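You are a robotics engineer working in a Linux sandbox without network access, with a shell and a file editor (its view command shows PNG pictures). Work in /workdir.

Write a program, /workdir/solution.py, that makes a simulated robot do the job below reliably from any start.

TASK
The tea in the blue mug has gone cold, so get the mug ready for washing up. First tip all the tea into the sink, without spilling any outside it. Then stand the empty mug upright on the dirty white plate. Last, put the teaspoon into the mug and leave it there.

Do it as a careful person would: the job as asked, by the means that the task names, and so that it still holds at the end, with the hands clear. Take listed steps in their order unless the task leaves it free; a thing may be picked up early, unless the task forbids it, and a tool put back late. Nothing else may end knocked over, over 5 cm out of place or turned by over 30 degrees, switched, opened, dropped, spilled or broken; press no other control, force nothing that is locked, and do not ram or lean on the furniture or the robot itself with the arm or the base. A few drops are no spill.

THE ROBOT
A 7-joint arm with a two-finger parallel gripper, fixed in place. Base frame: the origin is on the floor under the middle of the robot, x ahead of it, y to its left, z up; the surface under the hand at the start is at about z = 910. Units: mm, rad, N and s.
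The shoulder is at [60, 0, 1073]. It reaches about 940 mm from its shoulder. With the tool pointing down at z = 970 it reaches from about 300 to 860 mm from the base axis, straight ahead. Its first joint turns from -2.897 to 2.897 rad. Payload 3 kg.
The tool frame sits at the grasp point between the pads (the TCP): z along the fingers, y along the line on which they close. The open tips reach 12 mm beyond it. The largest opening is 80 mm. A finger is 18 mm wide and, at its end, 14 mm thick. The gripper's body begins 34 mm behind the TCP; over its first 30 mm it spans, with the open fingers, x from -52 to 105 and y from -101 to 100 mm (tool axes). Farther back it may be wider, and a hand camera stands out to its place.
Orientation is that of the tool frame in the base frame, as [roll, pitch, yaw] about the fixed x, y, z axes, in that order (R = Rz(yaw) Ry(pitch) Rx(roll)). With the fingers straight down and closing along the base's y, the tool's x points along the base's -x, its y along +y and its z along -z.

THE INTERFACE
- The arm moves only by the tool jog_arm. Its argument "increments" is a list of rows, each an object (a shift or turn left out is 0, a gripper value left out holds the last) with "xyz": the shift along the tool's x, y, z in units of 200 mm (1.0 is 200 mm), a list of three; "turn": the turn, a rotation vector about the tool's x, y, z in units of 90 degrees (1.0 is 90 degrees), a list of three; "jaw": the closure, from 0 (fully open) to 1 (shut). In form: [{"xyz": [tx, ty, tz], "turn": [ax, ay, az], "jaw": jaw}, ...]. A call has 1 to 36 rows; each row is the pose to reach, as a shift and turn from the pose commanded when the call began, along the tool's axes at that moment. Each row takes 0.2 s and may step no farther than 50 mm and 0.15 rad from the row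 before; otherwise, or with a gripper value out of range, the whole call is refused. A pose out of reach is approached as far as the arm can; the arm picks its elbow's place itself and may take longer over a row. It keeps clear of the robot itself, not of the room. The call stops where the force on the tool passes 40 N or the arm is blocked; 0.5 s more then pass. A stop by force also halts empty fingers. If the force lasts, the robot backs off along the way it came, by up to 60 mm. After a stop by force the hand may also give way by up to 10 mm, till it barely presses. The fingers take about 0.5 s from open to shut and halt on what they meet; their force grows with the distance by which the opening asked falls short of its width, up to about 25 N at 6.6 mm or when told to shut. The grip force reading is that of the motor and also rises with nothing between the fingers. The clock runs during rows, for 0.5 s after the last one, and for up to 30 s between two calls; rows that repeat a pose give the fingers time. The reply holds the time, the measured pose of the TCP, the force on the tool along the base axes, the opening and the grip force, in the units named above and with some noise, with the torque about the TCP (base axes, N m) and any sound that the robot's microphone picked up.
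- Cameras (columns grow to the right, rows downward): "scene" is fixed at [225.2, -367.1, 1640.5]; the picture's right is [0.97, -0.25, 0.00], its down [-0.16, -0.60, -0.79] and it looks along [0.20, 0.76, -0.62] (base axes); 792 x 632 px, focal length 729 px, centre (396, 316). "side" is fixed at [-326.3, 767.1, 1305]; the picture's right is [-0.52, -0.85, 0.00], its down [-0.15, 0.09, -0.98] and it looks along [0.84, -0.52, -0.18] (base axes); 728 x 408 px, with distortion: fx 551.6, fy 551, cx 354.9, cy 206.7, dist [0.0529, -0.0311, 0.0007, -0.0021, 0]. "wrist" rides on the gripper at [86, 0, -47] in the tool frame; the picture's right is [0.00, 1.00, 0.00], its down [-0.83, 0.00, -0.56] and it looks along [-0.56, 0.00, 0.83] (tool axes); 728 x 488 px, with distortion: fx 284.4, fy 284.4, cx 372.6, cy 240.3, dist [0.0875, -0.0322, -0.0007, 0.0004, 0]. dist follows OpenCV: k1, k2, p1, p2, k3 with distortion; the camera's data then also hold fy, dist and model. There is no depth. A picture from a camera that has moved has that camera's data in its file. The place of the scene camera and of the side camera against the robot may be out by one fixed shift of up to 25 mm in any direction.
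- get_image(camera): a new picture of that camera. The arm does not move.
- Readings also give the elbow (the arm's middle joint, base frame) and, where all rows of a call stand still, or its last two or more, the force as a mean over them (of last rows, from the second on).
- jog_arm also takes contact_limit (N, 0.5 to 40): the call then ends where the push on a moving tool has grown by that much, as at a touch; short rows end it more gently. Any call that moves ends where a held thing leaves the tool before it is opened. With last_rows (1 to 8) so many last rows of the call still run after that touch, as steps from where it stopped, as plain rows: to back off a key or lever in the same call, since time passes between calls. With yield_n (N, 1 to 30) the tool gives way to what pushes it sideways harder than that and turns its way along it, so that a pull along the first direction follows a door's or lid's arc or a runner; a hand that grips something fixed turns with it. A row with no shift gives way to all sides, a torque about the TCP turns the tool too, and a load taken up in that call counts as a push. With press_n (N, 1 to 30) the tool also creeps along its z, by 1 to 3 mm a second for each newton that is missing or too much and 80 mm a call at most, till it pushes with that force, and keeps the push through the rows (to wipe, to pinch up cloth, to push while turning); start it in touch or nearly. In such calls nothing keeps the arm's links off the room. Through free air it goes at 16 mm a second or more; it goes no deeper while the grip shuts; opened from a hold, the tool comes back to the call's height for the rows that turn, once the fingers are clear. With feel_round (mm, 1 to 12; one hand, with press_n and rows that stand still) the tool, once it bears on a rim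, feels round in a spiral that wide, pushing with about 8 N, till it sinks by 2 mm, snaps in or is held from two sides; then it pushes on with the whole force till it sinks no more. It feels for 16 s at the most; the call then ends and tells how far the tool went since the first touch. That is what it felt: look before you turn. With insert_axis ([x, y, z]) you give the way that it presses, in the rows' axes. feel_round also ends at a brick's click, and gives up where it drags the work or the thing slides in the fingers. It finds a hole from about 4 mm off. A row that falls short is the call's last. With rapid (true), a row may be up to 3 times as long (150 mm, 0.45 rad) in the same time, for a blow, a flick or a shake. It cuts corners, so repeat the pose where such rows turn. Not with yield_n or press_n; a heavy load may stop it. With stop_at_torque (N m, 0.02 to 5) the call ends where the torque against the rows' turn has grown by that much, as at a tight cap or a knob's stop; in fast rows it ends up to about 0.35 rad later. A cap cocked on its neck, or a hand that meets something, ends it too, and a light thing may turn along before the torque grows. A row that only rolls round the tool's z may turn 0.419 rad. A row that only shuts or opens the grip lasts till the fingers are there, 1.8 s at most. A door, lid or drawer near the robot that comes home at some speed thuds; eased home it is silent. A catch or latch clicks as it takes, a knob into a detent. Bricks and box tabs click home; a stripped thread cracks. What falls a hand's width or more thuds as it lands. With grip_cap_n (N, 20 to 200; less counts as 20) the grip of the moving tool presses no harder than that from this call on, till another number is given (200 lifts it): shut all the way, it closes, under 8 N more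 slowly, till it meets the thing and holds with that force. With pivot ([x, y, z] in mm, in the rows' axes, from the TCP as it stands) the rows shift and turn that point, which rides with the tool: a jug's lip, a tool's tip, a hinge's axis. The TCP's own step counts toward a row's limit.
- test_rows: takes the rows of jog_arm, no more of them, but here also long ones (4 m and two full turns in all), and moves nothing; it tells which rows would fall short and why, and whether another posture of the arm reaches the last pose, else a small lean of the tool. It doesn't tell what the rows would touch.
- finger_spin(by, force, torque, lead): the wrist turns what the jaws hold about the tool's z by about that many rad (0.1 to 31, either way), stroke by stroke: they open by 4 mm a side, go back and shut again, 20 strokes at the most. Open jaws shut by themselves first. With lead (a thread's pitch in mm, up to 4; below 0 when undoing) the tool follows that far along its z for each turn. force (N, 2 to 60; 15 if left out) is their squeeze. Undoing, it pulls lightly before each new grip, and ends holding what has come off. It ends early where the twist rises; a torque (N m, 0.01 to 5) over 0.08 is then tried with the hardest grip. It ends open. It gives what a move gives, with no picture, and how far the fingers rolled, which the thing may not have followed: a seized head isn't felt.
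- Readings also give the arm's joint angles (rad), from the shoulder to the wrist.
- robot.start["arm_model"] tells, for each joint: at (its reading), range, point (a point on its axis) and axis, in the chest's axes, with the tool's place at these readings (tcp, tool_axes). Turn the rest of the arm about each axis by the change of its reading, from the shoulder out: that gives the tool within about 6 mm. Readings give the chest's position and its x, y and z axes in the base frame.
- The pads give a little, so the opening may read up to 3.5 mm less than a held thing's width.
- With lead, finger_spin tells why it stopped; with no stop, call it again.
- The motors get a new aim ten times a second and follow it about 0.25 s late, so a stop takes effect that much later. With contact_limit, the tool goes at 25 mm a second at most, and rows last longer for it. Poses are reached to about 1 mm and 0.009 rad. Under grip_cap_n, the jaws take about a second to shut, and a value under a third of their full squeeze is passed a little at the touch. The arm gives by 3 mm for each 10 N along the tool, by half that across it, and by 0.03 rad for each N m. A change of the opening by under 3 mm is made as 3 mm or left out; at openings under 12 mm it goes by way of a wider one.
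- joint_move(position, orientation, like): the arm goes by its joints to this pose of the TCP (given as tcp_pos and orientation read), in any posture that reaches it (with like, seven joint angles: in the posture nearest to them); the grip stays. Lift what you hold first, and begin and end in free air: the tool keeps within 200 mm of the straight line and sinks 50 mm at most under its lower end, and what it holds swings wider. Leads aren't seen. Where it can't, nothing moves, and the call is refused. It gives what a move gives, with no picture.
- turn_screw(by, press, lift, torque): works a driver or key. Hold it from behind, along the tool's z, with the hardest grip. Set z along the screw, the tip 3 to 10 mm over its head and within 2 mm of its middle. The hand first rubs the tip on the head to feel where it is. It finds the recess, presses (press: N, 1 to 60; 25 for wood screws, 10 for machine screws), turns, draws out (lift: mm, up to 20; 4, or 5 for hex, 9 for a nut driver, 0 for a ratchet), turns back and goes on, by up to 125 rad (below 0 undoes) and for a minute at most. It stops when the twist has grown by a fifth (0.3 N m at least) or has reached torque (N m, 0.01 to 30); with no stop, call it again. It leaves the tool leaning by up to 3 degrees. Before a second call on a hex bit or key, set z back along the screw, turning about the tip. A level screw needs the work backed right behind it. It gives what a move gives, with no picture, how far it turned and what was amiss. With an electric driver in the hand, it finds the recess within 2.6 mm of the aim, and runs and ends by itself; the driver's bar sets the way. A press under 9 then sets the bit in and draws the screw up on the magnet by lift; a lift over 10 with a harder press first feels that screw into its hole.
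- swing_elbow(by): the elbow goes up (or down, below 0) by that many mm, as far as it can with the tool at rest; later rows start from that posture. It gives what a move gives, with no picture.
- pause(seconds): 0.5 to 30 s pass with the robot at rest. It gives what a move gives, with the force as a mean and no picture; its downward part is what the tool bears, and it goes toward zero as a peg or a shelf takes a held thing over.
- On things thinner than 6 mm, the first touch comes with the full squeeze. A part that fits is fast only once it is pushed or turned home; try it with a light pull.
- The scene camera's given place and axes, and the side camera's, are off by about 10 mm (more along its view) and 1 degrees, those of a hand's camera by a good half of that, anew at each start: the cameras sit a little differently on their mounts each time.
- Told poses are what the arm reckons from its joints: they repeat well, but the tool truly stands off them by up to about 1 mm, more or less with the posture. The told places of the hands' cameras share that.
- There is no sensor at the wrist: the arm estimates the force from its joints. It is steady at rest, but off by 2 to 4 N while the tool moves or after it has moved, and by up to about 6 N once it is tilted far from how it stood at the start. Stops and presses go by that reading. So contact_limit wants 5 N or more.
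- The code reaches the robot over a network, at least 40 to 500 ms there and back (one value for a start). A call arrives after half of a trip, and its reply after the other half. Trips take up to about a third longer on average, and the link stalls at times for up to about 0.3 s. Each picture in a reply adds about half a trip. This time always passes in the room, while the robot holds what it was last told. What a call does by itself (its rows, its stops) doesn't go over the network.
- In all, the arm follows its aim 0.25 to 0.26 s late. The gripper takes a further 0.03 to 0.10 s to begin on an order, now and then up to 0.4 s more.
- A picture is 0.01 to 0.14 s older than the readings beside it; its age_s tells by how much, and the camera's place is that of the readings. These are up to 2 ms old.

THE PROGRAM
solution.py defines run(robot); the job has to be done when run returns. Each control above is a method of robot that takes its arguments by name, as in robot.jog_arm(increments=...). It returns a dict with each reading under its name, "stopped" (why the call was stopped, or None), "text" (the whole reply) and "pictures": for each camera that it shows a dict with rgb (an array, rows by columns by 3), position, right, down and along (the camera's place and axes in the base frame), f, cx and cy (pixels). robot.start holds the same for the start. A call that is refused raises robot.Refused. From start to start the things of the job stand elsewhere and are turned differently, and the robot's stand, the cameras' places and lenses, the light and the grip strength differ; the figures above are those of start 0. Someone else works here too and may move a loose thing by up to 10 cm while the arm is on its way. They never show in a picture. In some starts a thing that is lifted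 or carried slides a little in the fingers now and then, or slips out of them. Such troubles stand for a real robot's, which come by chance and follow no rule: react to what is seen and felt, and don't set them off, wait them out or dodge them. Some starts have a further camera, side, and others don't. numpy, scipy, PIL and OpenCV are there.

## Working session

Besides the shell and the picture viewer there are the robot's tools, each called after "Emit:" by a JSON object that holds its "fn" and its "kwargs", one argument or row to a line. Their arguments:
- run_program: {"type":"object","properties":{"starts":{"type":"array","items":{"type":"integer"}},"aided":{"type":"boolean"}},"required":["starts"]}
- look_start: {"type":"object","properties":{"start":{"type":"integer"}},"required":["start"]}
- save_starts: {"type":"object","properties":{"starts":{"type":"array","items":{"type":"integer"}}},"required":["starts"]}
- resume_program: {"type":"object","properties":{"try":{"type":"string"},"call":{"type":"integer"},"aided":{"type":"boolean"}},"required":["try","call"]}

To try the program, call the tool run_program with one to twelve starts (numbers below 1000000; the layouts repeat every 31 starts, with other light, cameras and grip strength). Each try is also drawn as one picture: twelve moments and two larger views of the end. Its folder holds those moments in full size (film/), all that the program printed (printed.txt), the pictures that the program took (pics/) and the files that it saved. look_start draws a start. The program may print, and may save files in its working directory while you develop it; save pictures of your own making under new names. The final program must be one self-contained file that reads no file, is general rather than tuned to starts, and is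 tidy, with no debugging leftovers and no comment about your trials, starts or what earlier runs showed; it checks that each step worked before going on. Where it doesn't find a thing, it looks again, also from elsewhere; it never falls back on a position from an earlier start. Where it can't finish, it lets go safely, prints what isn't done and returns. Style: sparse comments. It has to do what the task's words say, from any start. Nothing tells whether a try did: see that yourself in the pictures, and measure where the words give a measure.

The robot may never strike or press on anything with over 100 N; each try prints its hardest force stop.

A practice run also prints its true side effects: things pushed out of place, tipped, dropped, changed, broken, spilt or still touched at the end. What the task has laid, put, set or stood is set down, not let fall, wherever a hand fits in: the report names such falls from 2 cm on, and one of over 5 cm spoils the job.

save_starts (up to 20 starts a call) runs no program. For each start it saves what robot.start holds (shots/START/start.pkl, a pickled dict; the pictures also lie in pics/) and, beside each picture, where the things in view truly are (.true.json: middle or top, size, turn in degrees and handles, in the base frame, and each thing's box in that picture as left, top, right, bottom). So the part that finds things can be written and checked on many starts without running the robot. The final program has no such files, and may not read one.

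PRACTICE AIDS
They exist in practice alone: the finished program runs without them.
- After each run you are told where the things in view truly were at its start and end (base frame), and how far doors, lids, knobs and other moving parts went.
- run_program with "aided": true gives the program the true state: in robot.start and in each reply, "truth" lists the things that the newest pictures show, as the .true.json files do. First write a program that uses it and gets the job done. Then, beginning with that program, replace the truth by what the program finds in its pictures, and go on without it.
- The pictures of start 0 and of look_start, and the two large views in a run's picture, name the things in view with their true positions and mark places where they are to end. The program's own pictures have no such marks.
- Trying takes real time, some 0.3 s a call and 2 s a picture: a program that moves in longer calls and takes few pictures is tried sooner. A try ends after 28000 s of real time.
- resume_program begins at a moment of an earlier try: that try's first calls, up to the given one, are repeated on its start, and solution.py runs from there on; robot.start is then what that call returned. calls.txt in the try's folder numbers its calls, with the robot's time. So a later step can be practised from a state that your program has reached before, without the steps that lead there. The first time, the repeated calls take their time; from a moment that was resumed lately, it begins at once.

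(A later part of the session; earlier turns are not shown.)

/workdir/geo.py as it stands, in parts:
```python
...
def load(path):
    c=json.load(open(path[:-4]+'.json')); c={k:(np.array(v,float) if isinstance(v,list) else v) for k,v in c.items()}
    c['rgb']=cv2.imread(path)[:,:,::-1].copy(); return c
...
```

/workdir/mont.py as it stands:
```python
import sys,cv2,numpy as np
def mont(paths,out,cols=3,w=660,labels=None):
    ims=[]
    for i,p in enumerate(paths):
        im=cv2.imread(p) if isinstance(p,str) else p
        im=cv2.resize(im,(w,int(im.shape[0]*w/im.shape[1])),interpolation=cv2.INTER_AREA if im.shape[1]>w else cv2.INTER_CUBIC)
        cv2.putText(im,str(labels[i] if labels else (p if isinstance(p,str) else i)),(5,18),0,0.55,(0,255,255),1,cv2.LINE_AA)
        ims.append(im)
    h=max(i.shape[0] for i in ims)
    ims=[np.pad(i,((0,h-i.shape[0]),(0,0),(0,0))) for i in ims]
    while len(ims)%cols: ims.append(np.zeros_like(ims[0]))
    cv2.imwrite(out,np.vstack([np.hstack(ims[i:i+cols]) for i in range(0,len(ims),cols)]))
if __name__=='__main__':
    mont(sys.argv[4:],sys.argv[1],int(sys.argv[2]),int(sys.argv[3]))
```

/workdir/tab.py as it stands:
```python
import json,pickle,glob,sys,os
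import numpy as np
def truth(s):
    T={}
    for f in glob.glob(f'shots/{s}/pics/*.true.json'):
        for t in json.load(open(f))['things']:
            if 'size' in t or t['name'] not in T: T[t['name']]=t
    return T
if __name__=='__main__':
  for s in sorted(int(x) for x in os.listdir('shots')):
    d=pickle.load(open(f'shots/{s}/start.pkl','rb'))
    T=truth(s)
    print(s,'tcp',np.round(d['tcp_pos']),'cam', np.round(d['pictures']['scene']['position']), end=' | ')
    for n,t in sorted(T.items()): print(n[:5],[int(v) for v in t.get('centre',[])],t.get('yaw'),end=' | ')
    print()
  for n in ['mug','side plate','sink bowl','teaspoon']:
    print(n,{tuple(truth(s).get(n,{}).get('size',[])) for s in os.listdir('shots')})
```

View /workdir/v/a.png

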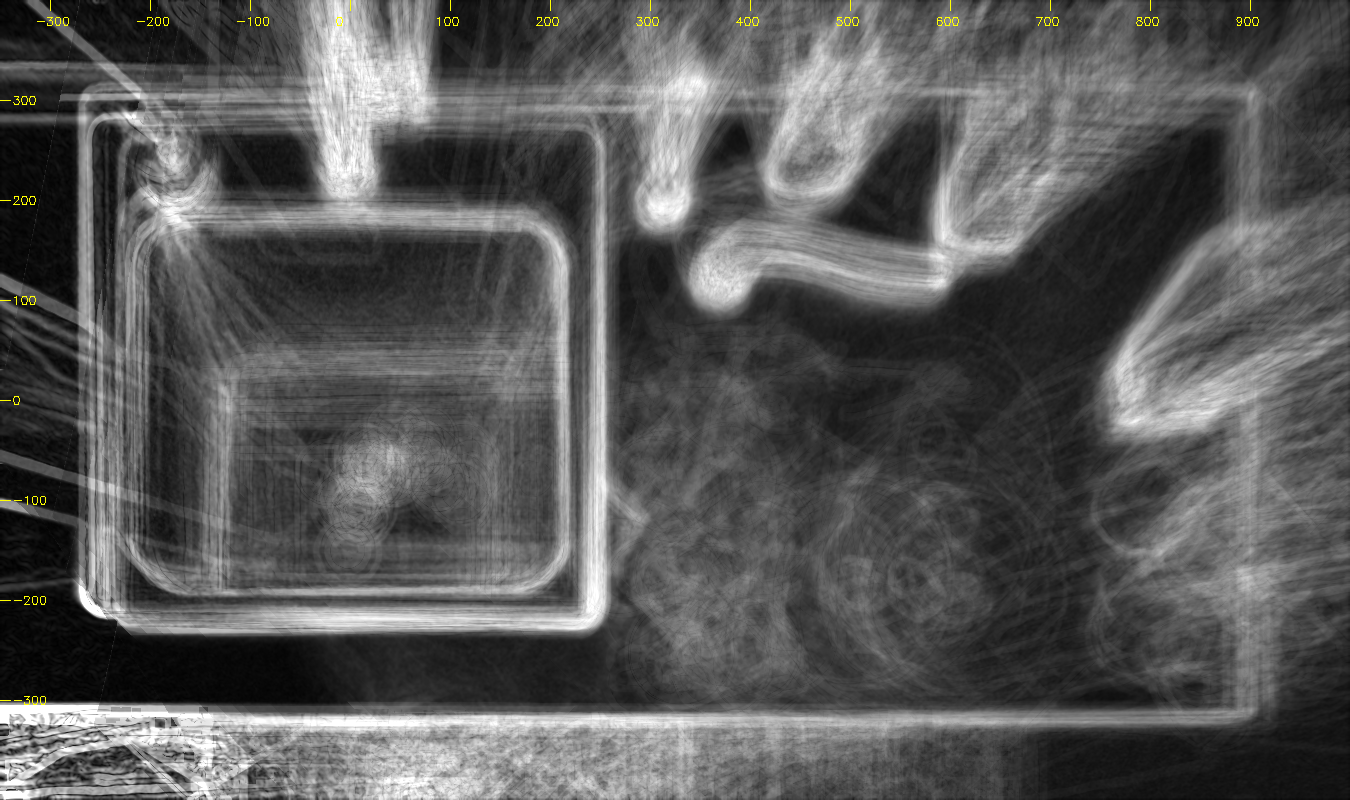

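View /workdir/v/b.png

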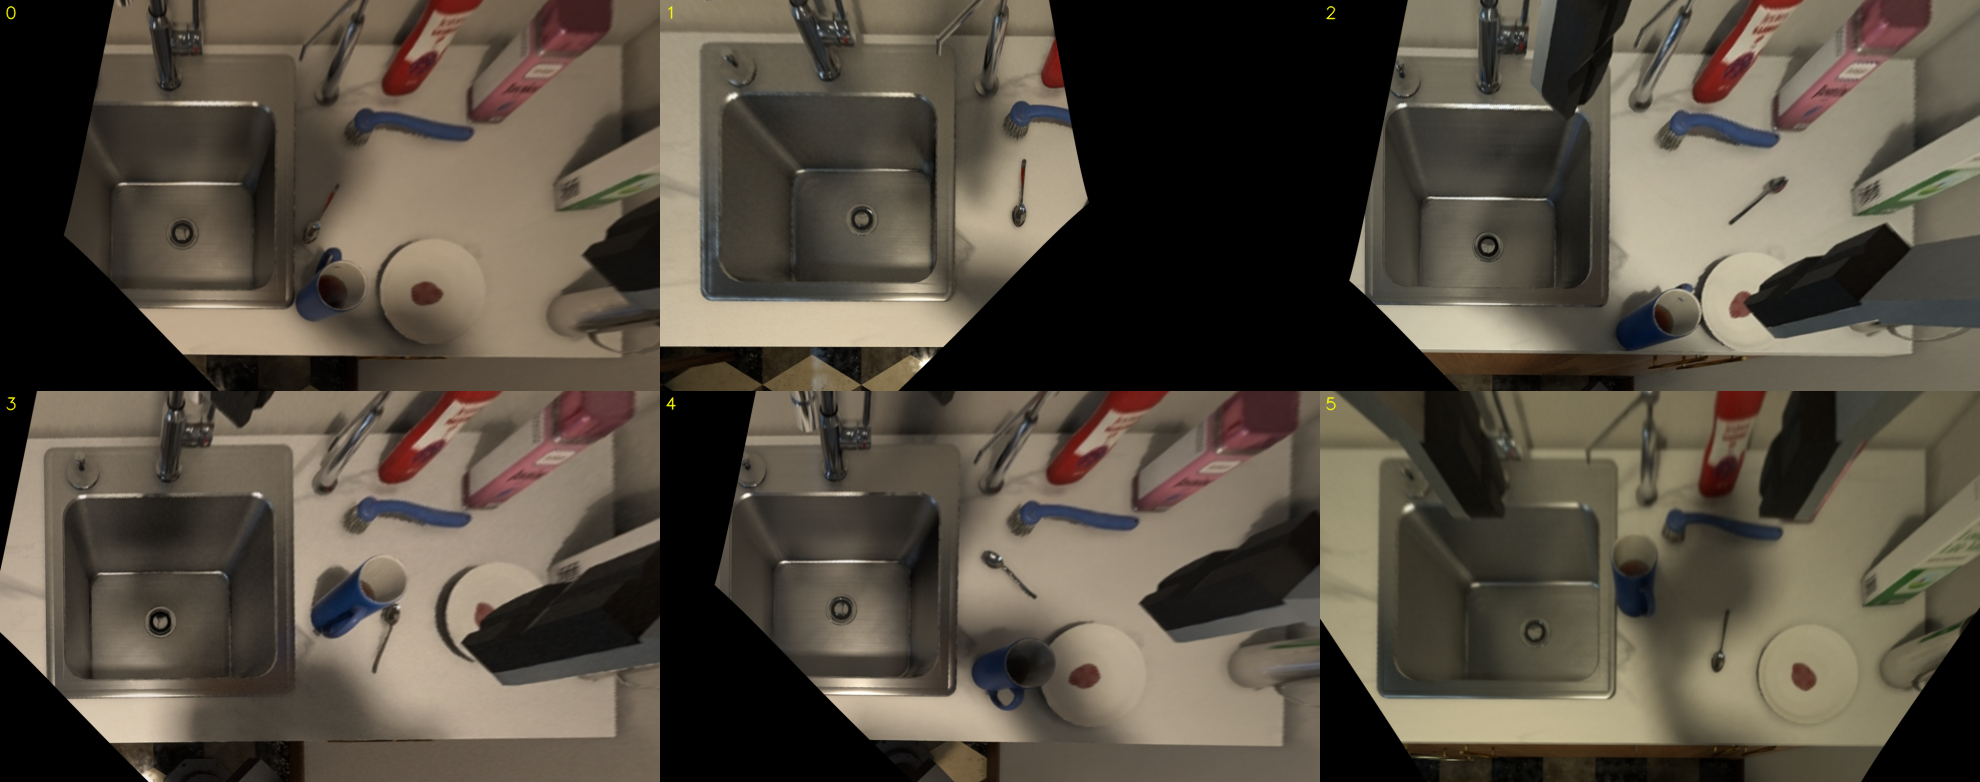

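```bash
mkdir -p /workdir/src && cd /workdir && cat > src/a_head.py <<'E'
"""Tip the tea into the sink, stand the mug on the plate, put the teaspoon into the mug."""
import itertools
import math
from collections import namedtuple

import cv2
import numpy as np
from scipy import ndimage
from scipy.optimize import least_squares
from scipy.spatial import cKDTree
from scipy.spatial.transform import Rotation

DEG = math.pi / 180
UP = np.array([0.0, 0.0, 1.0])
COUNTER = 910.0

# Sizes of the things, in mm.
MUG_RADIUS, MUG_HEIGHT, MUG_WALL, MUG_FLOOR = 39.0, 95.0, 4.5, 8.0
MUG_EAR = np.array([[50, 85], [62, 81], [70, 72], [73, 60], [70, 48], [62, 37], [51, 29]], float)
PLATE_RADIUS, PLATE_HEIGHT, PLATE_FLOOR = 99.0, 20.0, 6.0
SPOON_LENGTH, BOWL_LENGTH, BOWL_WIDTH = 140.0, 47.0, 29.0

# The fitted kitchen, from the middle of the sink: x to the right, y to the back, z above the counter.
BASIN = (-214, -190, 214, 187)
FLANGE = (-251, -223, 251, 282)
FRONT_EDGE, BACK_WALL, SIDE_WALL = -318, 308, 900
COUNTER_BOXES = np.array([
    [[-2000, FRONT_EDGE, -900], [BASIN[0], BACK_WALL, 2]],
    [[BASIN[2], FRONT_EDGE, -900], [SIDE_WALL, BACK_WALL, 0]],
    [[FLANGE[0], FRONT_EDGE, -900], [FLANGE[2], BASIN[1], 4]],
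    [[FLANGE[0], BASIN[3], -900], [FLANGE[2], BACK_WALL, 4]],
    [[BASIN[0], BASIN[1], -900], [BASIN[2], BASIN[3], -150]]], float)
WALL_BOXES = np.array([
    [[-2000, BACK_WALL, -900], [2000, 900, 2000]],
    [[SIDE_WALL, -2000, -900], [2000, 900, 2000]],
    [[265, -35, 470], [SIDE_WALL, BACK_WALL, 1500]]], float)
PIPES = [
    (27, [[0, 218, 0], [0, 218, 280]]),
    (18, [[0, 218, 280], [0, 195, 338], [0, 135, 360], [0, 72, 338], [0, 45, 280], [0, 37, 225]]),
    (16, [[0, 220, 60], [58, 222, 60], [66, 224, 160]]),
    (24, [[314, 204, 0], [314, 204, 135]]),
    (9, [[314, 204, 140], [222, 104, 137]])]

# foot: middle of the base; axis: toward the opening; ear: toward the handle.
Mug = namedtuple("Mug", "foot axis ear")
# end: end of the handle; axis: toward the bowl.
Spoon = namedtuple("Spoon", "end axis")


class Failure(Exception):
    pass


def unit(v):
    return np.asarray(v, float) / (np.linalg.norm(v) + 1e-12)


def heading(angle):
    return np.array([math.cos(angle), math.sin(angle), 0.0])


def bearing(v):
    return math.atan2(v[1], v[0])


def wrap(angle):
    return (angle + math.pi) % (2 * math.pi) - math.pi


def angle_between(a, b):
    return math.acos(np.clip(unit(a) @ unit(b), -1, 1))


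def gap(a, b):
    """Distance between two points as seen from above."""
    return math.hypot(a[0] - b[0], a[1] - b[1])


def at_height(point, z):
    return np.array([point[0], point[1], z], float)


def turned(rotvec):
    return Rotation.from_rotvec(np.asarray(rotvec, float)).as_matrix()


def rotvec_of(matrix):
    return Rotation.from_matrix(matrix).as_rotvec()


def swing(a, b):
    """Shortest rotation vector that takes direction a to direction b."""
    return unit(np.cross(a, b)) * angle_between(a, b)


def pointing_down(yaw, pitch=0.0):
    """Tool axes with x at this yaw and the fingers pitched from straight down toward x."""
    c, s = math.cos(yaw), math.sin(yaw)
    return np.array([[c, s, 0], [s, -c, 0], [0, 0, -1.0]]) @ turned([0, pitch, 0])


def grid(*ranges):
    return np.stack(np.meshgrid(*ranges, indexing="ij"), -1).astype(float)
E
cat > src/b_room.py <<'E'


# ---------------------------------------------------------------- room

def box_distance(points, boxes):
    excess = np.maximum(boxes[:, 0] - points[:, None], points[:, None] - boxes[:, 1])
    return (np.linalg.norm(np.maximum(excess, 0), axis=2) + np.minimum(excess.max(2), 0)).min(1)


def line_distance(points, corners):
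    a, step = corners[:-1], np.diff(corners, axis=0)
    offset = points[:, None] - a
    along = np.clip((offset * step).sum(2) / (step * step).sum(1), 0, 1)
    return np.linalg.norm(offset - along[..., None] * step, axis=2).min(1)


def cylinder_distance(points, foot, axis, radius, height):
    along = (points - foot) @ axis
    side = np.linalg.norm(points - foot - along[:, None] * axis, axis=1) - radius
    end = np.maximum(-along, along - height)
    return np.hypot(np.maximum(side, 0), np.maximum(end, 0)) + np.minimum(np.maximum(side, end), 0)


def ear_points(mug):
    return mug.foot + MUG_EAR[:, :1] * mug.ear + MUG_EAR[:, 1:] * mug.axis


class Room:
    """The kitchen in the robot's frame, with the things last seen standing in it."""

    def __init__(self, x, y, yaw):
        self.origin, self.yaw = np.array([x, y, COUNTER]), yaw
        self.axes = turned([0, 0, yaw])
        self.clutter = self.mug = self.plate = self.spoon = None

    def local(self, points):
        return (np.asarray(points, float) - self.origin) @ self.axes

    def world(self, points):
        return np.asarray(points, float) @ self.axes.T + self.origin

    def on_counter(self, points, margin=0.0):
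        x, y = np.moveaxis(self.local(points)[..., :2], -1, 0)
        basin = (x > BASIN[0] - margin) & (x < BASIN[2] + margin) & (y > BASIN[1] - margin)
        return (y > FRONT_EDGE + margin) & (y < BACK_WALL - margin) & (x < SIDE_WALL - margin) & ~basin

    def distance(self, points, ignore=()):
        local = self.local(points)
        found = [box_distance(local, WALL_BOXES)]
        found += [line_distance(local, np.array(pipe, float)) - radius for radius, pipe in PIPES]
        if "counter" not in ignore:
            found.append(box_distance(local, COUNTER_BOXES))
        if self.clutter is not None:
            found.append(self.clutter.query(points, distance_upper_bound=150)[0] - 4)
        if self.mug is not None and "mug" not in ignore:
            found.append(cylinder_distance(points, self.mug.foot, self.mug.axis, MUG_RADIUS, MUG_HEIGHT))
            found.append(line_distance(points, ear_points(self.mug)) - 8)
        if self.plate is not None and "plate" not in ignore:
            found.append(cylinder_distance(points, self.plate, UP, PLATE_RADIUS, PLATE_HEIGHT))
        if self.spoon is not None and "spoon" not in ignore:
            found.append(line_distance(points, self.spoon.end + np.outer([0, SPOON_LENGTH], self.spoon.axis)) - 9)
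        return np.min(found, axis=0)
E
cat > src/c_arm.py <<'E'


# ---------------------------------------------------------------- arm

def balls(radius, points):
    points = np.reshape(points, (-1, 3))
    return np.c_[points, np.full(len(points), radius)]


HAND_BALLS = np.vstack([
    balls(11, grid([-12, 12], np.linspace(-91, 91, 13), [-46])),
    balls(13, grid([-17, 17], np.linspace(-89, 89, 11), [-70, -100])),
    balls(10, grid([-43], [-16, 0, 16], [-46, -66, -86])),
    balls(8, [[40, 0, -86], [55, 0, -78], [70, 0, -70]]),
    balls(23, [[93, 0, -57]]),
    balls(28, [[25, -58, -128]]),
    balls(48, [[0, 0, -135], [0, 0, -170]]),
    balls(54, [[0, 0, -207], [0, 0, -245]])])
# Along the forearm and along the wrist's pitch axis, from the wrist; then the radius.
FOREARM_BALLS = np.array([[0, 0, 56], [0, 75, 55], [-60, 85, 45], [-120, 75, 45], [-200, 25, 62], [-290, 0, 64]], float)


def finger_balls(opening):
    side = np.array([[7, 5, 8], [7, -6, 8], [12, -17, 9], [17, -28, 10]], float)
    return np.array([[x, sign * (opening / 2 + y), z, radius]
                     for y, z, radius in side for sign in (-1, 1) for x in (-3, 3)])


def mug_balls(mug):
    across = np.cross(mug.axis, mug.ear)
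    ring = [33 * (math.cos(a) * mug.ear + math.sin(a) * across) for a in np.arange(12) * 30 * DEG]
    wall = [mug.foot + r + h * mug.axis for r in ring for h in (7, 34, 61, 88)]
    return np.vstack([balls(7, wall), balls(8, ear_points(mug))])


def spoon_balls(spoon):
    return np.vstack([balls(6, spoon.end + np.outer(np.arange(5, 95, 12), spoon.axis)),
                      balls(13, spoon.end + np.outer([105, 116, 127], spoon.axis))])


def yaw_and_lean(axes):
    lean = swing(-UP, axes[:, 2])
    return bearing((turned(-lean) @ axes)[:, 0]), lean


def straight(start, goal, laps=0):
    """A leg maps 0..1 to a pose (position, axes); this one goes straight, with laps extra full turns."""
    (yaw0, lean0), (yaw1, lean1) = yaw_and_lean(start[1]), yaw_and_lean(goal[1])
    spin = wrap(yaw1 - yaw0) + 2 * math.pi * laps
    return lambda u: (start[0] + u * (goal[0] - start[0]),
                      turned(lean0 + u * (lean1 - lean0)) @ pointing_down(yaw0 + u * spin))


def shifted(pose, by):
    return pose[0] + by, pose[1]


def steps_needed(leg, step, turn):
    poses = [leg(u) for u in np.linspace(0, 1, 9)]
    return 8 * max(max(np.linalg.norm(b[0] - a[0]) / step, np.linalg.norm(rotvec_of(a[1].T @ b[1])) / turn)
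                   for a, b in zip(poses, poses[1:]))


class Chain:
    """The arm's kinematics, from the model that the robot gives."""

    def __init__(self, start):
        model, chest = start["arm_model"], np.array(start["chest position"])
        self.zero = np.array(model["at"])
        self.low, self.high = np.array(model["range"]).T
        self.points = np.array(model["point"]) + chest
        self.axes = np.array([unit(a) for a in model["axis"]])
        self.tcp = np.array(model["tcp"]) + chest
        self.tool = Rotation.from_matrix(np.array(model["tool_axes"]).T).as_matrix()

    def forward(self, joints):
        turns = turned(self.axes * (joints - self.zero)[:, None])
        total, shift = np.eye(3), np.zeros(3)
        points, axes = np.empty((7, 3)), np.empty((7, 3))
        for i in range(7):
            points[i], axes[i] = total @ self.points[i] + shift, total @ self.axes[i]
            total = total @ turns[i]
            shift = points[i] - total @ self.points[i]
        return total @ self.tcp + shift, total @ self.tool, points, axes

    def follow(self, joints, pose):
        """Joints nearest to the given ones that reach the pose well inside their ranges, or None."""
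        for _ in range(10):
            tcp, tool, points, axes = self.forward(joints)
            error = np.r_[(pose[0] - tcp) / 300, rotvec_of(pose[1] @ tool.T)]
            if np.abs(error).max() < 2e-3:
                return joints
            free = np.ones(7)
            jacobian = np.vstack([np.cross(axes, tcp - points).T / 300, axes.T])
            for _ in range(3):
                part = jacobian * free
                step = part.T @ np.linalg.solve(part @ part.T + 1e-3 * np.eye(6), error)
                stuck = ((joints + step > self.high - 0.06) & (step > 0)) | ((joints + step < self.low + 0.06) & (step < 0))
                if not stuck.any():
                    break
                free[stuck] = 0
            joints = joints + step * ~stuck * min(1, 0.25 / (np.abs(step).max() + 1e-9))
        return None

    def slack(self, joints):
        return np.minimum(joints - self.low, self.high - joints).min()

    def forearm_balls(self, joints):
        _, _, points, axes = self.forward(joints)
        return np.c_[points[5] + FOREARM_BALLS[:, :2] @ axes[4:6], FOREARM_BALLS[:, 2]]


Plan = namedtuple("Plan", "legs pose joints clearance slack")


class Arm:
    def __init__(self, robot):
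        self.robot, self.chain = robot, Chain(robot.start)
        self.room = None
        self.load = np.empty((0, 4))
        self.read(robot.start)

    def read(self, reply):
        self.reply = reply
        self.tcp = np.array(reply["tcp_pos"], float)
        self.axes = Rotation.from_euler("xyz", reply["orientation"]).as_matrix()
        self.joints = np.array(reply["joint angles"], float)
        self.width = reply["width"]

    @property
    def pose(self):
        return self.tcp, self.axes

    def here(self):
        return Plan([], self.pose, self.joints, math.inf, math.inf)

    def clearance(self, poses, touch=(), opening=None, load=None):
        """Least room round the hand at these poses; fingers and load may meet what touch names."""
        tips = np.vstack([finger_balls(self.width if opening is None else opening), self.load if load is None else load])
        least = math.inf
        for shape, ignore in ((HAND_BALLS, ()), (tips, touch)):
            centres = np.vstack([tcp + shape[:, :3] @ axes.T for tcp, axes in poses])
            least = min(least, (self.room.distance(centres, ignore) - np.tile(shape[:, 3], len(poses))).min())
        return least

    def extend(self, plan, leg, **shape):
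        """The plan with one more leg, or None where the joints can't follow it."""
        if plan is None:
            return None
        poses = [leg(u) for u in np.linspace(0, 1, 2 + int(steps_needed(leg, 22, 0.13)))]
        joints, slack, links = plan.joints, plan.slack, []
        for pose in poses[1:]:
            joints = self.chain.follow(joints, pose)
            if joints is None:
                return None
            slack = min(slack, self.chain.slack(joints))
            links.append(self.chain.forearm_balls(joints))
        links = np.vstack(links)
        clearance = min(plan.clearance, self.clearance(poses[1:], **shape),
                        (self.room.distance(links[:, :3]) - links[:, 3]).min())
        return Plan(plan.legs + [leg], poses[-1], joints, clearance, slack)

    def direct(self, plan, goal, **shape):
        return plan and self.extend(plan, straight(plan.pose, goal), **shape)

    def route(self, goal, start=None, enough=18.0, **shape):
        """A way through free air to the goal: straight if that is clear, else higher or round the front."""
        start = (start or self.here())._replace(legs=[], clearance=math.inf, slack=math.inf)
        first, last = start.pose, goal
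        enough = min(enough, self.clearance([first, last], **shape) - 1)
        spin = wrap(yaw_and_lean(last[1])[0] - yaw_and_lean(first[1])[0])
        middle = (self.chain.low[6] + self.chain.high[6]) / 2
        around = wrap(bearing(last[0]) - bearing(first[0]))
        laps = sorted((0, -1, 1), key=lambda n: abs(start.joints[6] + around - spin - 2 * math.pi * n - middle))[:2]
        laps = [n for n in laps if abs(start.joints[6] + around - spin - 2 * math.pi * n - middle) < 4.2]
        best = None
        for corners, n in itertools.product(self.detours(first, last), laps):
            legs, pose = [], first
            for point, turns in corners:
                after = (point, last[1] if turns else pose[1])
                legs.append(straight(pose, after, n if turns else 0))
                pose = after
            plan = start
            for leg in legs:
                plan = self.extend(plan, leg, **shape)
            if plan is not None and plan.clearance >= enough:
                return plan
            if plan is not None and (best is None or plan.clearance > best.clearance):
                best = plan
        return best if best is not None and best.clearance >= min(enough, 6) else None

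    def detours(self, first, last):
        """Corner points of possible routes; the flag marks the leg on which the hand turns."""
        a, b = first[0], last[0]
        yield [(b, True)]
        top = max(a[2], b[2])
        for z in (top, top + 45, top + 110):
            corners = [(at_height(a, z), False), (at_height(b, z), True), (b, False)]
            yield [c for c, before in zip(corners, [a] + [c[0] for c in corners]) if c[1] or np.linalg.norm(c[0] - before) > 1]
        for height in (160, 230):
            open_air = self.room.world([np.clip(self.room.local((a + b) / 2)[0], 150, 480), -170, height])
            yield [(open_air, True), (b, False)]
            yield [(open_air, False), (b, True)]
            if max(a[2], b[2]) < open_air[2]:
                yield [(at_height(a, open_air[2]), False), (open_air, False), (open_air, True),
                       (at_height(b, open_air[2]), False), (b, False)]

    def rows(self, poses):
        return [{"xyz": (self.axes.T @ (tcp - self.tcp) / 200).tolist(),
                 "turn": (rotvec_of(self.axes.T @ axes) / (math.pi / 2)).tolist()} for tcp, axes in poses]

    def move(self, legs, step=42.0, turn=0.13, **options):
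        """Run the legs with gentle starts and stops; False if the arm was stopped or fell short."""
        for leg in legs:
            rows = steps_needed(leg, step, turn) * math.pi / 2
            calls = 1 + int(rows / 36)
            eased = (1 - np.cos(np.linspace(0, math.pi, 2 + int(rows / calls))[1:])) / 2
            for call in range(calls):
                poses = [leg((call + u) / calls) for u in eased]
                lag = self.tcp - leg(call / calls)[0], rotvec_of(self.axes @ leg(call / calls)[1].T)
                poses = [(tcp + (1 - u) * lag[0], turned((1 - u) * lag[1]) @ axes) for (tcp, axes), u in zip(poses, eased)]
                self.read(self.robot.jog_arm(increments=self.rows(poses), **options))
                if self.reply["stopped"] or np.linalg.norm(self.tcp - poses[-1][0]) > 10 \
                        or np.linalg.norm(rotvec_of(self.axes.T @ poses[-1][1])) > 0.08:
                    return False
        return True

    def shift(self, by, **options):
        return self.move([straight(self.pose, shifted(self.pose, by))], **options)

    def grip(self, opening):
        self.read(self.robot.jog_arm(increments=[{"jaw": 1 - opening / 80}] * 4))

    def wait(self, seconds):
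        self.read(self.robot.pause(seconds=seconds))
E
cat > src/d_view.py <<'E'


# ---------------------------------------------------------------- pictures

class View:
    """A picture with its camera. A wrist picture also knows the tool's pose and hides the fingers."""

    def __init__(self, picture, tool=None, opening=0.0):
        self.rgb = np.asarray(picture["rgb"], np.float32)
        self.told = np.array(picture["position"], float), np.array([picture[k] for k in ("right", "down", "along")], float)
        self.origin, self.axes = self.told
        self.focal = np.array([picture["f"], picture.get("fy", picture["f"])], float)
        self.centre = np.array([picture["cx"], picture["cy"]], float)
        self.lens = np.array(picture.get("dist", np.zeros(5)), float)
        self.tool, self.opening = tool, opening
        self.open = np.ones(self.rgb.shape[:2], np.float32)
        if tool is not None:
            self.hide_fingers()
        self.make_maps()

    def remount(self, mount):
        """Apply a correction of the camera's mounting: a shift in mm and a turn in degrees, in its own axes."""
        self.origin = self.told[0] + mount[:3] @ self.told[1]
        self.axes = turned(mount[3:] * DEG) @ self.told[1]
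        return self

    def make_maps(self):
        smooth = cv2.GaussianBlur(self.rgb, (0, 0), 0.8)
        level = smooth.mean(2)
        plain = (np.ptp(smooth, axis=2) < 0.4 * level) & (level > np.median(level)) & (level < 240)
        cast = np.median(smooth[plain] / level[plain][:, None], axis=0) if plain.sum() > 500 else np.ones(3)
        red, green, blue = np.moveaxis(smooth / cast, 2, 0).astype(np.float32)
        self.light = np.log(level + 8)
        self.blue = (blue - red) / (blue + red + 10)
        self.red = (red - green) / (red + green + 16)

    def hide(self, points, margin):
        pixels = self.project(points).reshape(-1, 2)
        pixels = pixels[pixels[:, 0] > -1e3]
        if len(pixels) > 2:
            outline = cv2.convexHull(np.round(pixels).astype(np.int32))
            cv2.fillConvexPoly(self.open, outline, 0)
            cv2.polylines(self.open, [outline], True, 0, 2 * margin)

    def hide_fingers(self):
        tcp, axes = self.tool
        half = self.opening / 2
        for sign in (-1, 1):
            tip = grid([-9, 9], sign * (half + np.array([0, 13])), [-8, 12])
            root = grid([-11, 11], sign * (half + np.array([8, 27])), [-38])
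            self.hide(tcp + tip @ axes.T, 9)
            self.hide(tcp + np.vstack([tip[:, :, 0].reshape(-1, 3), root.reshape(-1, 3)]) @ axes.T, 9)

    def project(self, points):
        seen = (np.asarray(points, float) - self.origin) @ self.axes.T
        depth = np.maximum(seen[..., 2], 1e-3)
        x, y = np.clip(seen[..., 0] / depth, -9, 9), np.clip(seen[..., 1] / depth, -9, 9)
        k1, k2, p1, p2, k3 = self.lens
        square = x * x + y * y
        r2 = np.minimum(square, 2.4)
        scale = 1 + r2 * (k1 + r2 * (k2 + r2 * k3))
        bent = np.stack([x * scale + 2 * p1 * x * y + p2 * (r2 + 2 * x * x),
                         y * scale + 2 * p2 * x * y + p1 * (r2 + 2 * y * y)], -1)
        return np.where(((seen[..., 2] > 1) & (square < 9))[..., None], self.centre + self.focal * bent, -1e4)

    def pick(self, image, pixels):
        flat = pixels.reshape(-1, 2).astype(np.float32)
        padded = np.pad(flat, ((0, -len(flat) % 1024), (0, 0))).reshape(-1, 1024, 2)
        values = cv2.remap(image, padded[..., 0], padded[..., 1], cv2.INTER_LINEAR, borderMode=cv2.BORDER_REPLICATE)
        return values.reshape(-1)[:len(flat)].reshape(pixels.shape[:-1])

    def visible(self, pixels):
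        inside = ((pixels > 1) & (pixels < np.array(self.open.shape[::-1]) - 2)).all(-1)
        return inside & (self.pick(self.open, pixels) > 0.99)

    def sample(self, image, points):
        """The image's values at these points of the room, and whether each is in sight."""
        pixels = self.project(points)
        return self.pick(image, pixels), self.visible(pixels)

    def on_level(self, points, z):
        """Where the sight lines through the points meet the height z."""
        sight = points - self.origin
        return self.origin + sight * ((z - self.origin[2]) / np.minimum(sight[..., 2:], -1e-3))


def slope(image, sigma):
    """Gradient per cell, as the last axis."""
    return np.stack([ndimage.gaussian_filter(image, sigma, order=order) for order in ((1, 0), (0, 1))], -1)
E
cat > src/e_sink.py <<'E'


# ---------------------------------------------------------------- finding the sink

def kitchen_lines(spacing):
    """Points on the edges of sink and counter: x, y, the axis across the edge and a weight."""
    lines = [(-500, SIDE_WALL, FRONT_EDGE, 1, 1.0), (FLANGE[2], SIDE_WALL, BACK_WALL, 1, 0.4),
             (FRONT_EDGE, BACK_WALL, SIDE_WALL, 0, 0.4)]
    for (x0, y0, x1, y1), corner in ((FLANGE, 20), (BASIN, 45)):
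        lines += [(x0 + corner, x1 - corner, y, 1, 1.0) for y in (y0, y1)]
        lines += [(y0 + corner, y1 - corner, x, 0, 1.0) for x in (x0, x1)]
    return np.array([(t, at, axis, weight) if axis else (at, t, axis, weight)
                     for start, end, at, axis, weight in lines for t in np.arange(start, end, spacing)])


def counter_edges(view, points, cell):
    """Edge strength (0 to 1) and direction of a picture laid onto the counter."""
    light, seen = view.sample(view.light, points)
    seen = ndimage.binary_erosion(seen & (np.linalg.norm(points - view.origin, axis=-1) < 1700), iterations=3)
    gradient = slope(light, 1.0) / cell
    size = np.linalg.norm(gradient, axis=-1)
    return np.minimum(size / 0.012, 1) * seen, np.arctan2(gradient[..., 1], gradient[..., 0])


def guess_room(views):
    """Search all places and turns of the kitchen; each view may be off by a few cells."""
    cell, reach = 8.0, 1400
    ticks = np.arange(-reach, reach, cell / 2)
    edges = [counter_edges(view, grid(ticks, ticks, [COUNTER + 2])[:, :, 0], cell / 2) for view in views]
    size = len(ticks) // 2
    shrink = lambda image: cv2.resize(image.astype(np.float32), (size, size), interpolation=cv2.INTER_AREA)
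    bins = np.arange(0, 180, 3) * DEG
    spectra = []
    for strength, direction in edges:
        maps = np.array([shrink(strength * np.exp(12 * (np.cos(2 * (direction - b)) - 1))) for b in bins])
        maps -= 1.5 * maps.mean(0)
        spectra.append(np.fft.rfft2(ndimage.gaussian_filter(maps, (0, 0.8, 0.8)), s=(512, 512)).astype(np.complex64))
    lines, best = kitchen_lines(cell), (-math.inf, None)
    near = np.linalg.norm(grid(ticks[::2], ticks[::2]), axis=-1) < 1000
    for k in range(2 * len(bins)):
        yaw = k * 3 * DEG
        cells = np.round(lines[:, :2] @ turned([0, 0, yaw])[:2, :2].T / cell).astype(int) % 512
        stencils = np.zeros((2, 512, 512), np.float32)
        np.add.at(stencils, (lines[:, 2].astype(int), *cells.T), lines[:, 3])
        stencils = np.fft.rfft2(stencils).conj()
        total = 0
        for view, spectrum in zip(views, spectra):
            match = np.fft.irfft2(spectrum[k % 60] * stencils[0] + spectrum[(k + 30) % 60] * stencils[1])[:size, :size]
            total = total + 0.2 * match + cv2.dilate(match, np.ones((7, 7) if view.tool is None else (2, 2)))
        total = np.where(near, total, -math.inf)
        i, j = np.unravel_index(total.argmax(), total.shape)
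        if total[i, j] > best[0]:
            best = total[i, j], Room(ticks[2 * i] + cell / 4, ticks[2 * j] + cell / 4, yaw)
    return best[1]


def fit_room(views, room, reach=40):
    """Refine the kitchen's place; also gives the share of the sink's outline that shows as an edge."""
    cell, corner = 2.0, np.array([-600, -420])
    points = room.world(grid(np.arange(-600, 1000, cell), np.arange(-420, 400, cell), [2])[:, :, 0])
    maps = np.zeros((2,) + points.shape[:2], np.float32)
    for view in views:
        strength, direction = counter_edges(view, points, cell)
        maps += [strength * np.cos(direction) ** 8, strength * np.sin(direction) ** 8]
    maps = ndimage.gaussian_filter(maps / len(views), (0, 1.5, 1.5))
    lines = kitchen_lines(10)

    def found(x, y, yaw):
        cells = (lines[:, :2] @ turned([0, 0, yaw])[:2, :2].T + np.stack([x, y], -1)[..., None, :] - corner) / cell
        i, j = np.moveaxis(np.clip(np.round(cells).astype(int), 0, np.array(maps.shape[1:]) - 1), -1, 0)
        return maps[lines[:, 2].astype(int), i, j]

    x, y = np.moveaxis(grid(*[np.arange(-reach, reach + 1, cell)] * 2), -1, 0)
    yaws = np.arange(-1, 1.01, 0.08) * reach * 0.1 * DEG
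    scores = np.array([found(x, y, yaw) @ lines[:, 3] for yaw in yaws])
    k, i, j = np.unravel_index(scores.argmax(), scores.shape)
    sink = (np.abs(lines[:, 0]) <= FLANGE[2]) & (lines[:, 1] > FRONT_EDGE) & (lines[:, 1] < BACK_WALL)
    support = np.mean(found(x[i, j], y[i, j], yaws[k])[sink] > 0.2 / len(views))
    return Room(*room.world([x[i, j], y[i, j], 0])[:2], room.yaw + yaws[k]), support
E
cat > dev.py <<'E'
import glob,pickle,json,os,time,sys
exec(''.join(open(f).read() for f in sorted(glob.glob('/workdir/src/[a-h]_*.py'))))
from tab import truth
from mont import mont
np.set_printoptions(precision=1,suppress=True,linewidth=170)
def start_views(s):
    d=pickle.load(open(f'/workdir/shots/{s}/start.pkl','rb'))
    tool=(np.array(d['tcp_pos']),Rotation.from_euler('xyz',d['orientation']).as_matrix())
    return {k:View(p,tool if k=='wrist' else None,d['width']) for k,p in d['pictures'].items()}
def true_room(s):
    t=truth(s)['sink bowl']; return Room(t['centre'][0],t['centre'][1],t['yaw']*DEG)
E
cat > t_sink.py <<'E'
from dev import *
for s in range(40):
    v=start_views(s); tr=true_room(s); t=time.time()
    r=guess_room([v['scene'],v['wrist']]); t1=time.time()-t
    r2,sup=fit_room([v['wrist']],r)
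    print(s,tr.local(r.origin)[:2],round(wrap(r.yaw-tr.yaw)/DEG,1),'|',tr.local(r2.origin)[:2],round(wrap(r2.yaw-tr.yaw)/DEG,1),round(sup,2),round(t1,1),round(time.time()-t,1))
E
python3 t_sink.py
```

```text
0 [-8.5  4.2] 0.0 | [-2.5 -5.8] 0.2 0.32 4.4 5.8
1 [-4.2 -5.7] 0.0 | [-4.2 -3.7] -0.8 0.56 2.8 3.9
2 [ 2.1 -0.7] 0.0 | [ 2.1 -4.7] 0.8 0.56 2.4 3.4
3 [36.1 14.8] 0.0 | [0.1 2.8] 0.8 0.34 2.3 3.3
4 [25.5 -1.4] 0.0 | [65.5  4.6] -0.2 0.07 2.3 3.4
5 [19.1 -6.4] 0.0 | [15.1 -8.4] 0.2 0.2 2.4 3.6
6 [-12.    7.8] 0.0 | [-12.   11.8] 0.2 0.78 3.3 4.5
7 [25.5 -1.4] 0.0 | [ -6.5 -13.4] 0.5 0.0 2.9 4.0
8 [-8.5  4.2] 0.0 | [-2.5 -3.8] -0.2 0.0 2.5 3.5
9 [-10.6  -2.1] 0.0 | [-8.6 -0.1] -0.8 0.74 2.4 3.4
10 [-3.5  9.2] 0.0 | [-3.5  1.2] 0.5 0.92 2.4 3.5
11 [2.1 3.5] 0.0 | [-1.9 -0.5] 0.2 0.12 2.6 3.6
12 [-4.2  4.2] 0.0 | [21.8 10.2] -0.5 0.0 2.4 3.4
13 [-3.5 -2.1] 0.0 | [ 0.5 -0.1] -0.2 0.34 2.5 3.6
14 [-7.8 -0.7] 0.0 | [-5.8 -6.7] 0.5 0.27 2.5 3.6
15 [-4.2 -5.7] 0.0 | [-6.2 -3.7] 0.2 0.64 2.8 4.2
16 [13.4 -0.7] 0.0 | [7.4 5.3] -0.8 0.64 3.3 4.6
17 [-8.5 -0. ] 0.0 | [-6.5  4. ] -0.5 0.5 3.0 3.9
18 [-9.2 10.6] 0.0 | [-9.2  4.6] -0.2 0.0 2.5 3.5
19 [ 2.1 -0.7] 0.0 | [-1.9 -6.7] 0.2 0.54 2.4 3.4
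20 [12.7  0. ] 0.0 | [14.7  6. ] -0.2 0.26 2.4 3.4
21 [ 2.1 -0.7] 0.0 | [ 2.1 -2.7] 0.5 0.85 2.3 3.3
22 [ 8.5 -5.7] 0.0 | [ 2.5 -9.7] -0.5 0.64 2.3 3.4
23 [19.1 16.3] 0.0 | [ 9.1 14.3] -0.5 0.72 2.3 3.5
24 [ 2.1 -0.7] 0.0 | [ 2.1 -2.7] 0.8 0.67 2.4 3.4
25 [ 2.1 10.6] 0.0 | [ 2.1 12.6] -0.2 0.25 2.3 3.2
26 [15. -8.] 0.0 | [23. -4.] -0.2 0.67 2.4 3.3
27 [18.4  5.7] 0.0 | [ 6.4 -4.3] 0.2 0.03 2.3 3.3
28 [ 7.1 -5.7] 0.0 | [3.1 2.3] -0.2 0.42 2.4 3.5
29 [13.4 -0.7] 0.0 | [ 7.4 -2.7] 0.2 0.01 2.5 3.4
30 [-2.8 -1.4] 0.0 | [ -2.8 -11.4] 0.5 0.37 2.2 3.2
31 [ 2.8 -7.1] 0.0 | [-1.2 -5.1] 0.2 0.25 2.3 3.3
32 [1.4 0. ] 0.0 | [3.4 4. ] -0.2 0.27 2.6 3.7
33 [-9.2 -0.7] 0.0 | [22.8  5.3] -0.2 0.02 2.6 3.8
34 [36.1 26.2] -3.0 | [  0.1 -10. ] 0.4 0.27 3.1 4.2
35 [ 8.5 26.9] 0.0 | [10.5 16.9] -0.2 0.17 2.3 3.3
36 [ 2.1 -0.7] 0.0 | [2.1 1.3] -0.2 0.55 2.3 3.3
37 [-6.4  2.1] 0.0 | [-2.4 12.1] -0.5 0.62 2.3 3.4
38 [-8.5 -1.4] 0.0 | [-8.5 -3.4] 0.8 0.4 2.8 3.8
39 [-2.8  9.9] 0.0 | [ 1.2 -4.1] 0.8 0.69 2.3 3.3
```

```bash
cd /workdir && cat > aided1.py <<'E'

import pickle
GRIP_DEPTH=16.0
class Job:
    def __init__(s,robot):
        s.robot=robot; s.arm=Arm(robot); s.log=[]; s.T={}; s.note(robot.start)
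    def note(s,r):
        for t in r.get('truth',[]):
            if t['name']=='mug' and 'mug' in s.T and s.arm.room is not None and s.arm.room.local(t['centre'])[0]<-260: continue
            s.T[t['name']]=t
    def look(s,tag,cam='wrist'):
        r=s.robot.get_image(camera=cam); s.note(r)
        s.log.append(dict(tag=tag,cam=cam,tool=s.arm.pose,width=s.arm.width,truth=r.get('truth'),clock=s.arm.reply['clock']))
        pickle.dump(s.log,open('log.pkl','wb'))
        return View(r['pictures'][cam],s.arm.pose if cam=='wrist' else None,s.arm.width)
    def say(s,tag,name=None):
        r=s.arm.reply; t=s.T.get(name)
        x=''
        if t: x=f"{name} {t['centre']} yaw {t['yaw']} tilt {t['tilt']} intool {np.round(s.arm.axes.T@(np.array(t['centre'])-s.arm.tcp))}"
        extra=[l for l in r['text'].split('\n') if not l.startswith(('clock','tcp','orient','force:','wrist','width','gripper_f','joint','elbow','chest'))]
        print(tag,'t',r['clock'],'z',r['tcp_pos'][2],'w',r['width'],r['gripper_force'],'Fz',r['force'][2],x,extra or '')
    def mug(s):
        m=s.T['mug']; u=heading(m['yaw']*DEG); return Mug(at_height(np.array(m['centre'])-19*u,m['foot_top_z'][0]),UP,u)
    def spoon(s):
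        m=s.T['teaspoon']; u=heading(m['yaw']*DEG); return Spoon(at_height(np.array(m['centre'])-70*u,915),u)
    def plate(s): return at_height(s.T['side plate']['centre'],COUNTER)
    def go(s,goal,step=42,turn=0.13,**shape):
        p=s.arm.route(goal,**shape)
        if p is None: raise Failure('no route')
        if not s.arm.move(p.legs,step,turn): s.say('STOPPED')
    def roll(s,pose):
        a=s.arm; lo,hi=a.chain.low[6],a.chain.high[6]
        q=(bearing(pose[0])+math.pi-yaw_and_lean(pose[1])[0]-lo+0.28)%(2*math.pi)+lo-0.28
        return q
    def main(s):
        a=s.arm; st=s.robot.start
        room=a.room=guess_room([View(st['pictures']['scene']),View(st['pictures']['wrist'],a.pose,a.width)])
        views=[]
        for (x,y,z,look) in [(170,-220,300,115),(170,-90,250,20),(380,-190,300,85),(590,-220,270,105)]:
            s.go((room.world([x,y,z]),pointing_down(room.yaw+(look+180)*DEG))); views.append(s.look('survey'))
            if len(views)==1: room,sup=fit_room(views,room,60); a.room=room; print('support',sup)
        pts=[grid(np.arange(-a_,a_+1,10)+x,np.arange(-b_,b_+1,10)+y,np.arange(5,h,10)).reshape(-1,3) for x,y,a_,b_,h in [(469,117,125,25,40),(459,223,45,25,225),(629,183,38,38,112),(809,3,45,40,200),(788,-245,70,70,110)]]
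        room.clutter=cKDTree(room.world(np.vstack(pts)))
        room.mug,room.plate,room.spoon=s.mug(),s.plate(),s.spoon()
        a.grip(36)
        for attempt in range(4):
            mug=room.mug=s.mug(); opts=[]
            for yaw in np.arange(36)*10*DEG:
                ax=pointing_down(yaw); ear=bearing(ax.T@mug.ear)%(2*math.pi)/DEG
                if not(140<ear<190 or ear>285 or ear<40): continue
                pose=(mug.foot+37*ax[:,1]+UP*(MUG_HEIGHT-GRIP_DEPTH),ax)
                c=a.clearance([pose,shifted(pose,UP*55)],touch=('mug',))
                if c>8: opts.append((abs(s.roll(pose)-0.3)+(0.8 if ear>330 or ear<40 else 0),pose))
            pose=min(opts,key=lambda o:o[0])[1]
            s.go((mug.foot+UP*185+ax[:,0]*0-pose[1][:,0]*10,pose[1])); s.look('mug_far')
            if gap(s.mug().foot,mug.foot)>4: print('MOVED mug far',s.mug().foot-mug.foot); continue
            s.go(shifted(pose,UP*50)); s.look('mug_hover')
            if gap(s.mug().foot,mug.foot)>4: print('MOVED mug hover',s.mug().foot-mug.foot); continue
            a.move([straight(a.pose,pose)],step=8,contact_limit=8); s.look('mug_at')
            if gap(s.mug().foot,mug.foot)>6: print('MOVED mug at',s.mug().foot-mug.foot); a.shift(UP*50); continue
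            break
        a.grip(0); s.look('mug_shut'); s.say('shut','mug')
        held=Mug(np.array([0,-37,MUG_HEIGHT-GRIP_DEPTH]),-UP,a.axes.T@mug.ear); a.load=mug_balls(held); room.mug=None
        a.shift(UP*25,step=10); s.look('mug_lift'); s.say('lift','mug')
        if a.width<2: return
        l=np.array([-math.sin(35*DEG),-math.cos(35*DEG),0]); lip=held.foot+held.axis*MUG_HEIGHT+MUG_RADIUS*l
        for d in (185,200,170):
            d=room.yaw+d*DEG; R0=pointing_down(d+math.pi+bearing(l))
            def tilt(th,d=d,R0=R0):
                R=turned(np.cross(-UP,heading(d))*th)@R0
                return room.world([45,-55,120-45*math.sin(min(th,math.pi/2))+25*max(0,th-1.4)])-R@lip,R
            p=a.route(tilt(0)); p2=a.extend(p,lambda u:tilt(u*105*DEG))
            print('pour plan',p and round(p.clearance),p2 and (round(p2.clearance),round(p2.slack,2)))
            if p2 and p2.clearance>8: break
        a.move(p.legs,24,0.1); s.look('mug_over'); s.say('over','mug')
        if a.width<2: return
        for t0,t1,rate in ((0,70,0.06),(70,105,0.06)):
            a.move([lambda u:tilt((t0+u*(t1-t0))*DEG)],20,rate); s.look(f'pour{t1}'); s.say(f'pour{t1}','mug')
        a.wait(2); s.look('poured'); s.say('poured','mug')
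        if a.width<2: return
        a.move([lambda u:tilt((1-u)*105*DEG)]); s.look('mug_back'); s.say('back','mug')
        for attempt in range(4):
            plate=room.plate=s.plate(); sp=room.spoon; opts=[]
            for yaw in np.arange(36)*10*DEG:
                ax=pointing_down(yaw); pose=(plate+UP*PLATE_FLOOR-ax@held.foot,ax); ear=ax@held.ear
                cost=abs(s.roll(pose)+0.3)*0.5+max(0,ear@unit(at_height(sp.end+36*sp.axis-plate,0)))*2+max(0,-ear@unit(at_height(plate,0)))*2
                if a.clearance([pose,shifted(pose,UP*40)],touch=('plate','counter'))>8: opts.append((cost,pose))
            pose=min(opts,key=lambda o:o[0])[1]
            s.go(shifted(pose,UP*45-pose[1][:,1]*75-pose[1][:,0]*30),step=32); s.look('plate_side'); s.say('side','mug')
            if a.width<2: return
            if gap(s.plate(),plate)>4: print('MOVED plate side',s.plate()-plate); continue
            s.go(shifted(pose,UP*25),step=25); s.look('plate_over'); s.say('overplate','mug')
            if gap(s.plate(),plate)>4: print('MOVED plate over',s.plate()-plate); continue
            a.shift(UP*-35,step=5,contact_limit=6); s.look('plate_down'); s.say('down','mug')
            if gap(s.plate(),plate)>4: print('MOVED plate down',s.plate()-plate); a.shift(UP*30); continue
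            break
        a.grip(30); a.load=np.empty((0,4)); a.shift(UP*50,step=20); s.look('mug_left'); s.say('left','mug'); mug=room.mug=s.mug()
        ax=a.axes@turned([0,25*DEG,0])
        p=a.route((mug.foot+UP*235-ax@[86,0,-47]+unit(at_height(ax[:,0],0))*20,ax))
        if p: a.move(p.legs); s.look('mug_inside')
        for attempt in range(5):
            sp=room.spoon=s.spoon(); opts=[]
            for along,pitch,skew in itertools.product((36,44),(40,30),(0,15,-15,30,-30,45,-45)):
                ax=pointing_down(bearing(sp.axis)+skew*DEG,pitch*DEG); pose=(at_height(sp.end+along*sp.axis,COUNTER+15),ax)
                c=a.clearance([pose,shifted(pose,UP*20),shifted(pose,UP*40)],touch=('counter','spoon'),opening=30)
                if c>4: opts.append((abs(skew)/15+(40-pitch)/20+(along-36)/16+max(0,12-c)/3,pose,c,along,pitch,skew))
            opts.sort(key=lambda o:o[0]); p=None
            for _,pose,c,along,pitch,skew in opts:
                for h in (110,70,40):
                    p=a.route(shifted(pose,UP*h)); p2=a.direct(p,pose,touch=('counter','spoon'))
                    if p2 and p2.clearance>3: break
                else: continue
                break
            else: print('NO SPOON GRIP',len(opts)); return
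            print('spoon grip',round(c),along,pitch,skew,h,round(p2.slack,2))
            a.move(p.legs); s.look('spoon_far')
            if gap(s.spoon().end,sp.end)>4: print('MOVED spoon far',s.spoon().end-sp.end); continue
            a.move([straight(a.pose,shifted(pose,UP*30))]); s.look('spoon_hover')
            if gap(s.spoon().end,sp.end)>4: print('MOVED spoon hover',s.spoon().end-sp.end); continue
            a.shift(UP*-36,step=5,contact_limit=6); s.say('touch'); a.shift(UP*1); s.look('spoon_at')
            if gap(s.spoon().end,sp.end)>4: print('MOVED spoon at',s.spoon().end-sp.end); a.shift(UP*50); continue
            a.grip(0); s.look('spoon_shut'); s.say('shut','teaspoon')
            u=unit(at_height(a.axes[:,0],0)); held=Spoon(a.axes.T@(at_height(a.tcp-along*u,914)-a.tcp),a.axes.T@u)
            a.shift(UP*40,step=15); s.look('spoon_lift'); s.say('lift','teaspoon')
            if a.width>2: break
            a.grip(30)
        a.load=spoon_balls(held); room.spoon=None; tip=held.end+held.axis*SPOON_LENGTH
        for attempt in range(3):
            mug=room.mug=s.mug(); opts=[]
            for yaw,lean in itertools.product(np.arange(24)*15*DEG,(20,)):
                ax=pointing_down(yaw,(pitch+lean-90)*DEG); h=heading(yaw)
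                top=(mug.foot+UP*(MUG_HEIGHT+18)-ax@tip,ax); low=(mug.foot+h*12+UP*(MUG_FLOOR+4)-ax@tip,ax)
                c=a.clearance([top,low],touch=('mug','plate','counter'))
                if c>4: opts.append((abs(wrap(yaw-bearing(-mug.foot)))+max(0,12-c)/5,top,low,h,c))
            opts.sort(key=lambda o:o[0])
            for _,top,low,h,c in opts:
                p=a.route(shifted(top,h*55)); p2=a.direct(a.direct(p,top),low,touch=('mug','plate','counter'))
                if p2 and p2.clearance>3: break
            else: print('NO INSERT',len(opts)); return
            print('insert',round(c),round(_,2),round(p2.slack,2),len(p.legs))
            a.move(p.legs,32); s.look('ins_back'); s.say('back','teaspoon')
            if a.width<2: return
            if gap(s.mug().foot,mug.foot)>4: print('MOVED mug ins',s.mug().foot-mug.foot); continue
            a.move([straight(a.pose,top)],25); s.look('ins_top')
            if gap(s.mug().foot,mug.foot)>4: print('MOVED mug ins top',s.mug().foot-mug.foot); continue
            a.move([straight(a.pose,low)],8,contact_limit=7); s.look('ins_low'); s.say('low','teaspoon'); break
        a.grip(24); a.load=np.empty((0,4)); s.look('ins_open')
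        a.shift(-a.axes[:,2]*60,step=15); s.look('ins_away'); s.say('away','teaspoon'); s.say('','mug')
        ax=pointing_down(bearing(h)); p=a.route((mug.foot+UP*190,ax))
        if p: a.move(p.legs); s.look('final')
def run(robot):
    Job(robot).main()
E
cat src/[a-e]_*.py aided1.py > solution.py
```

```text
(no output)
```

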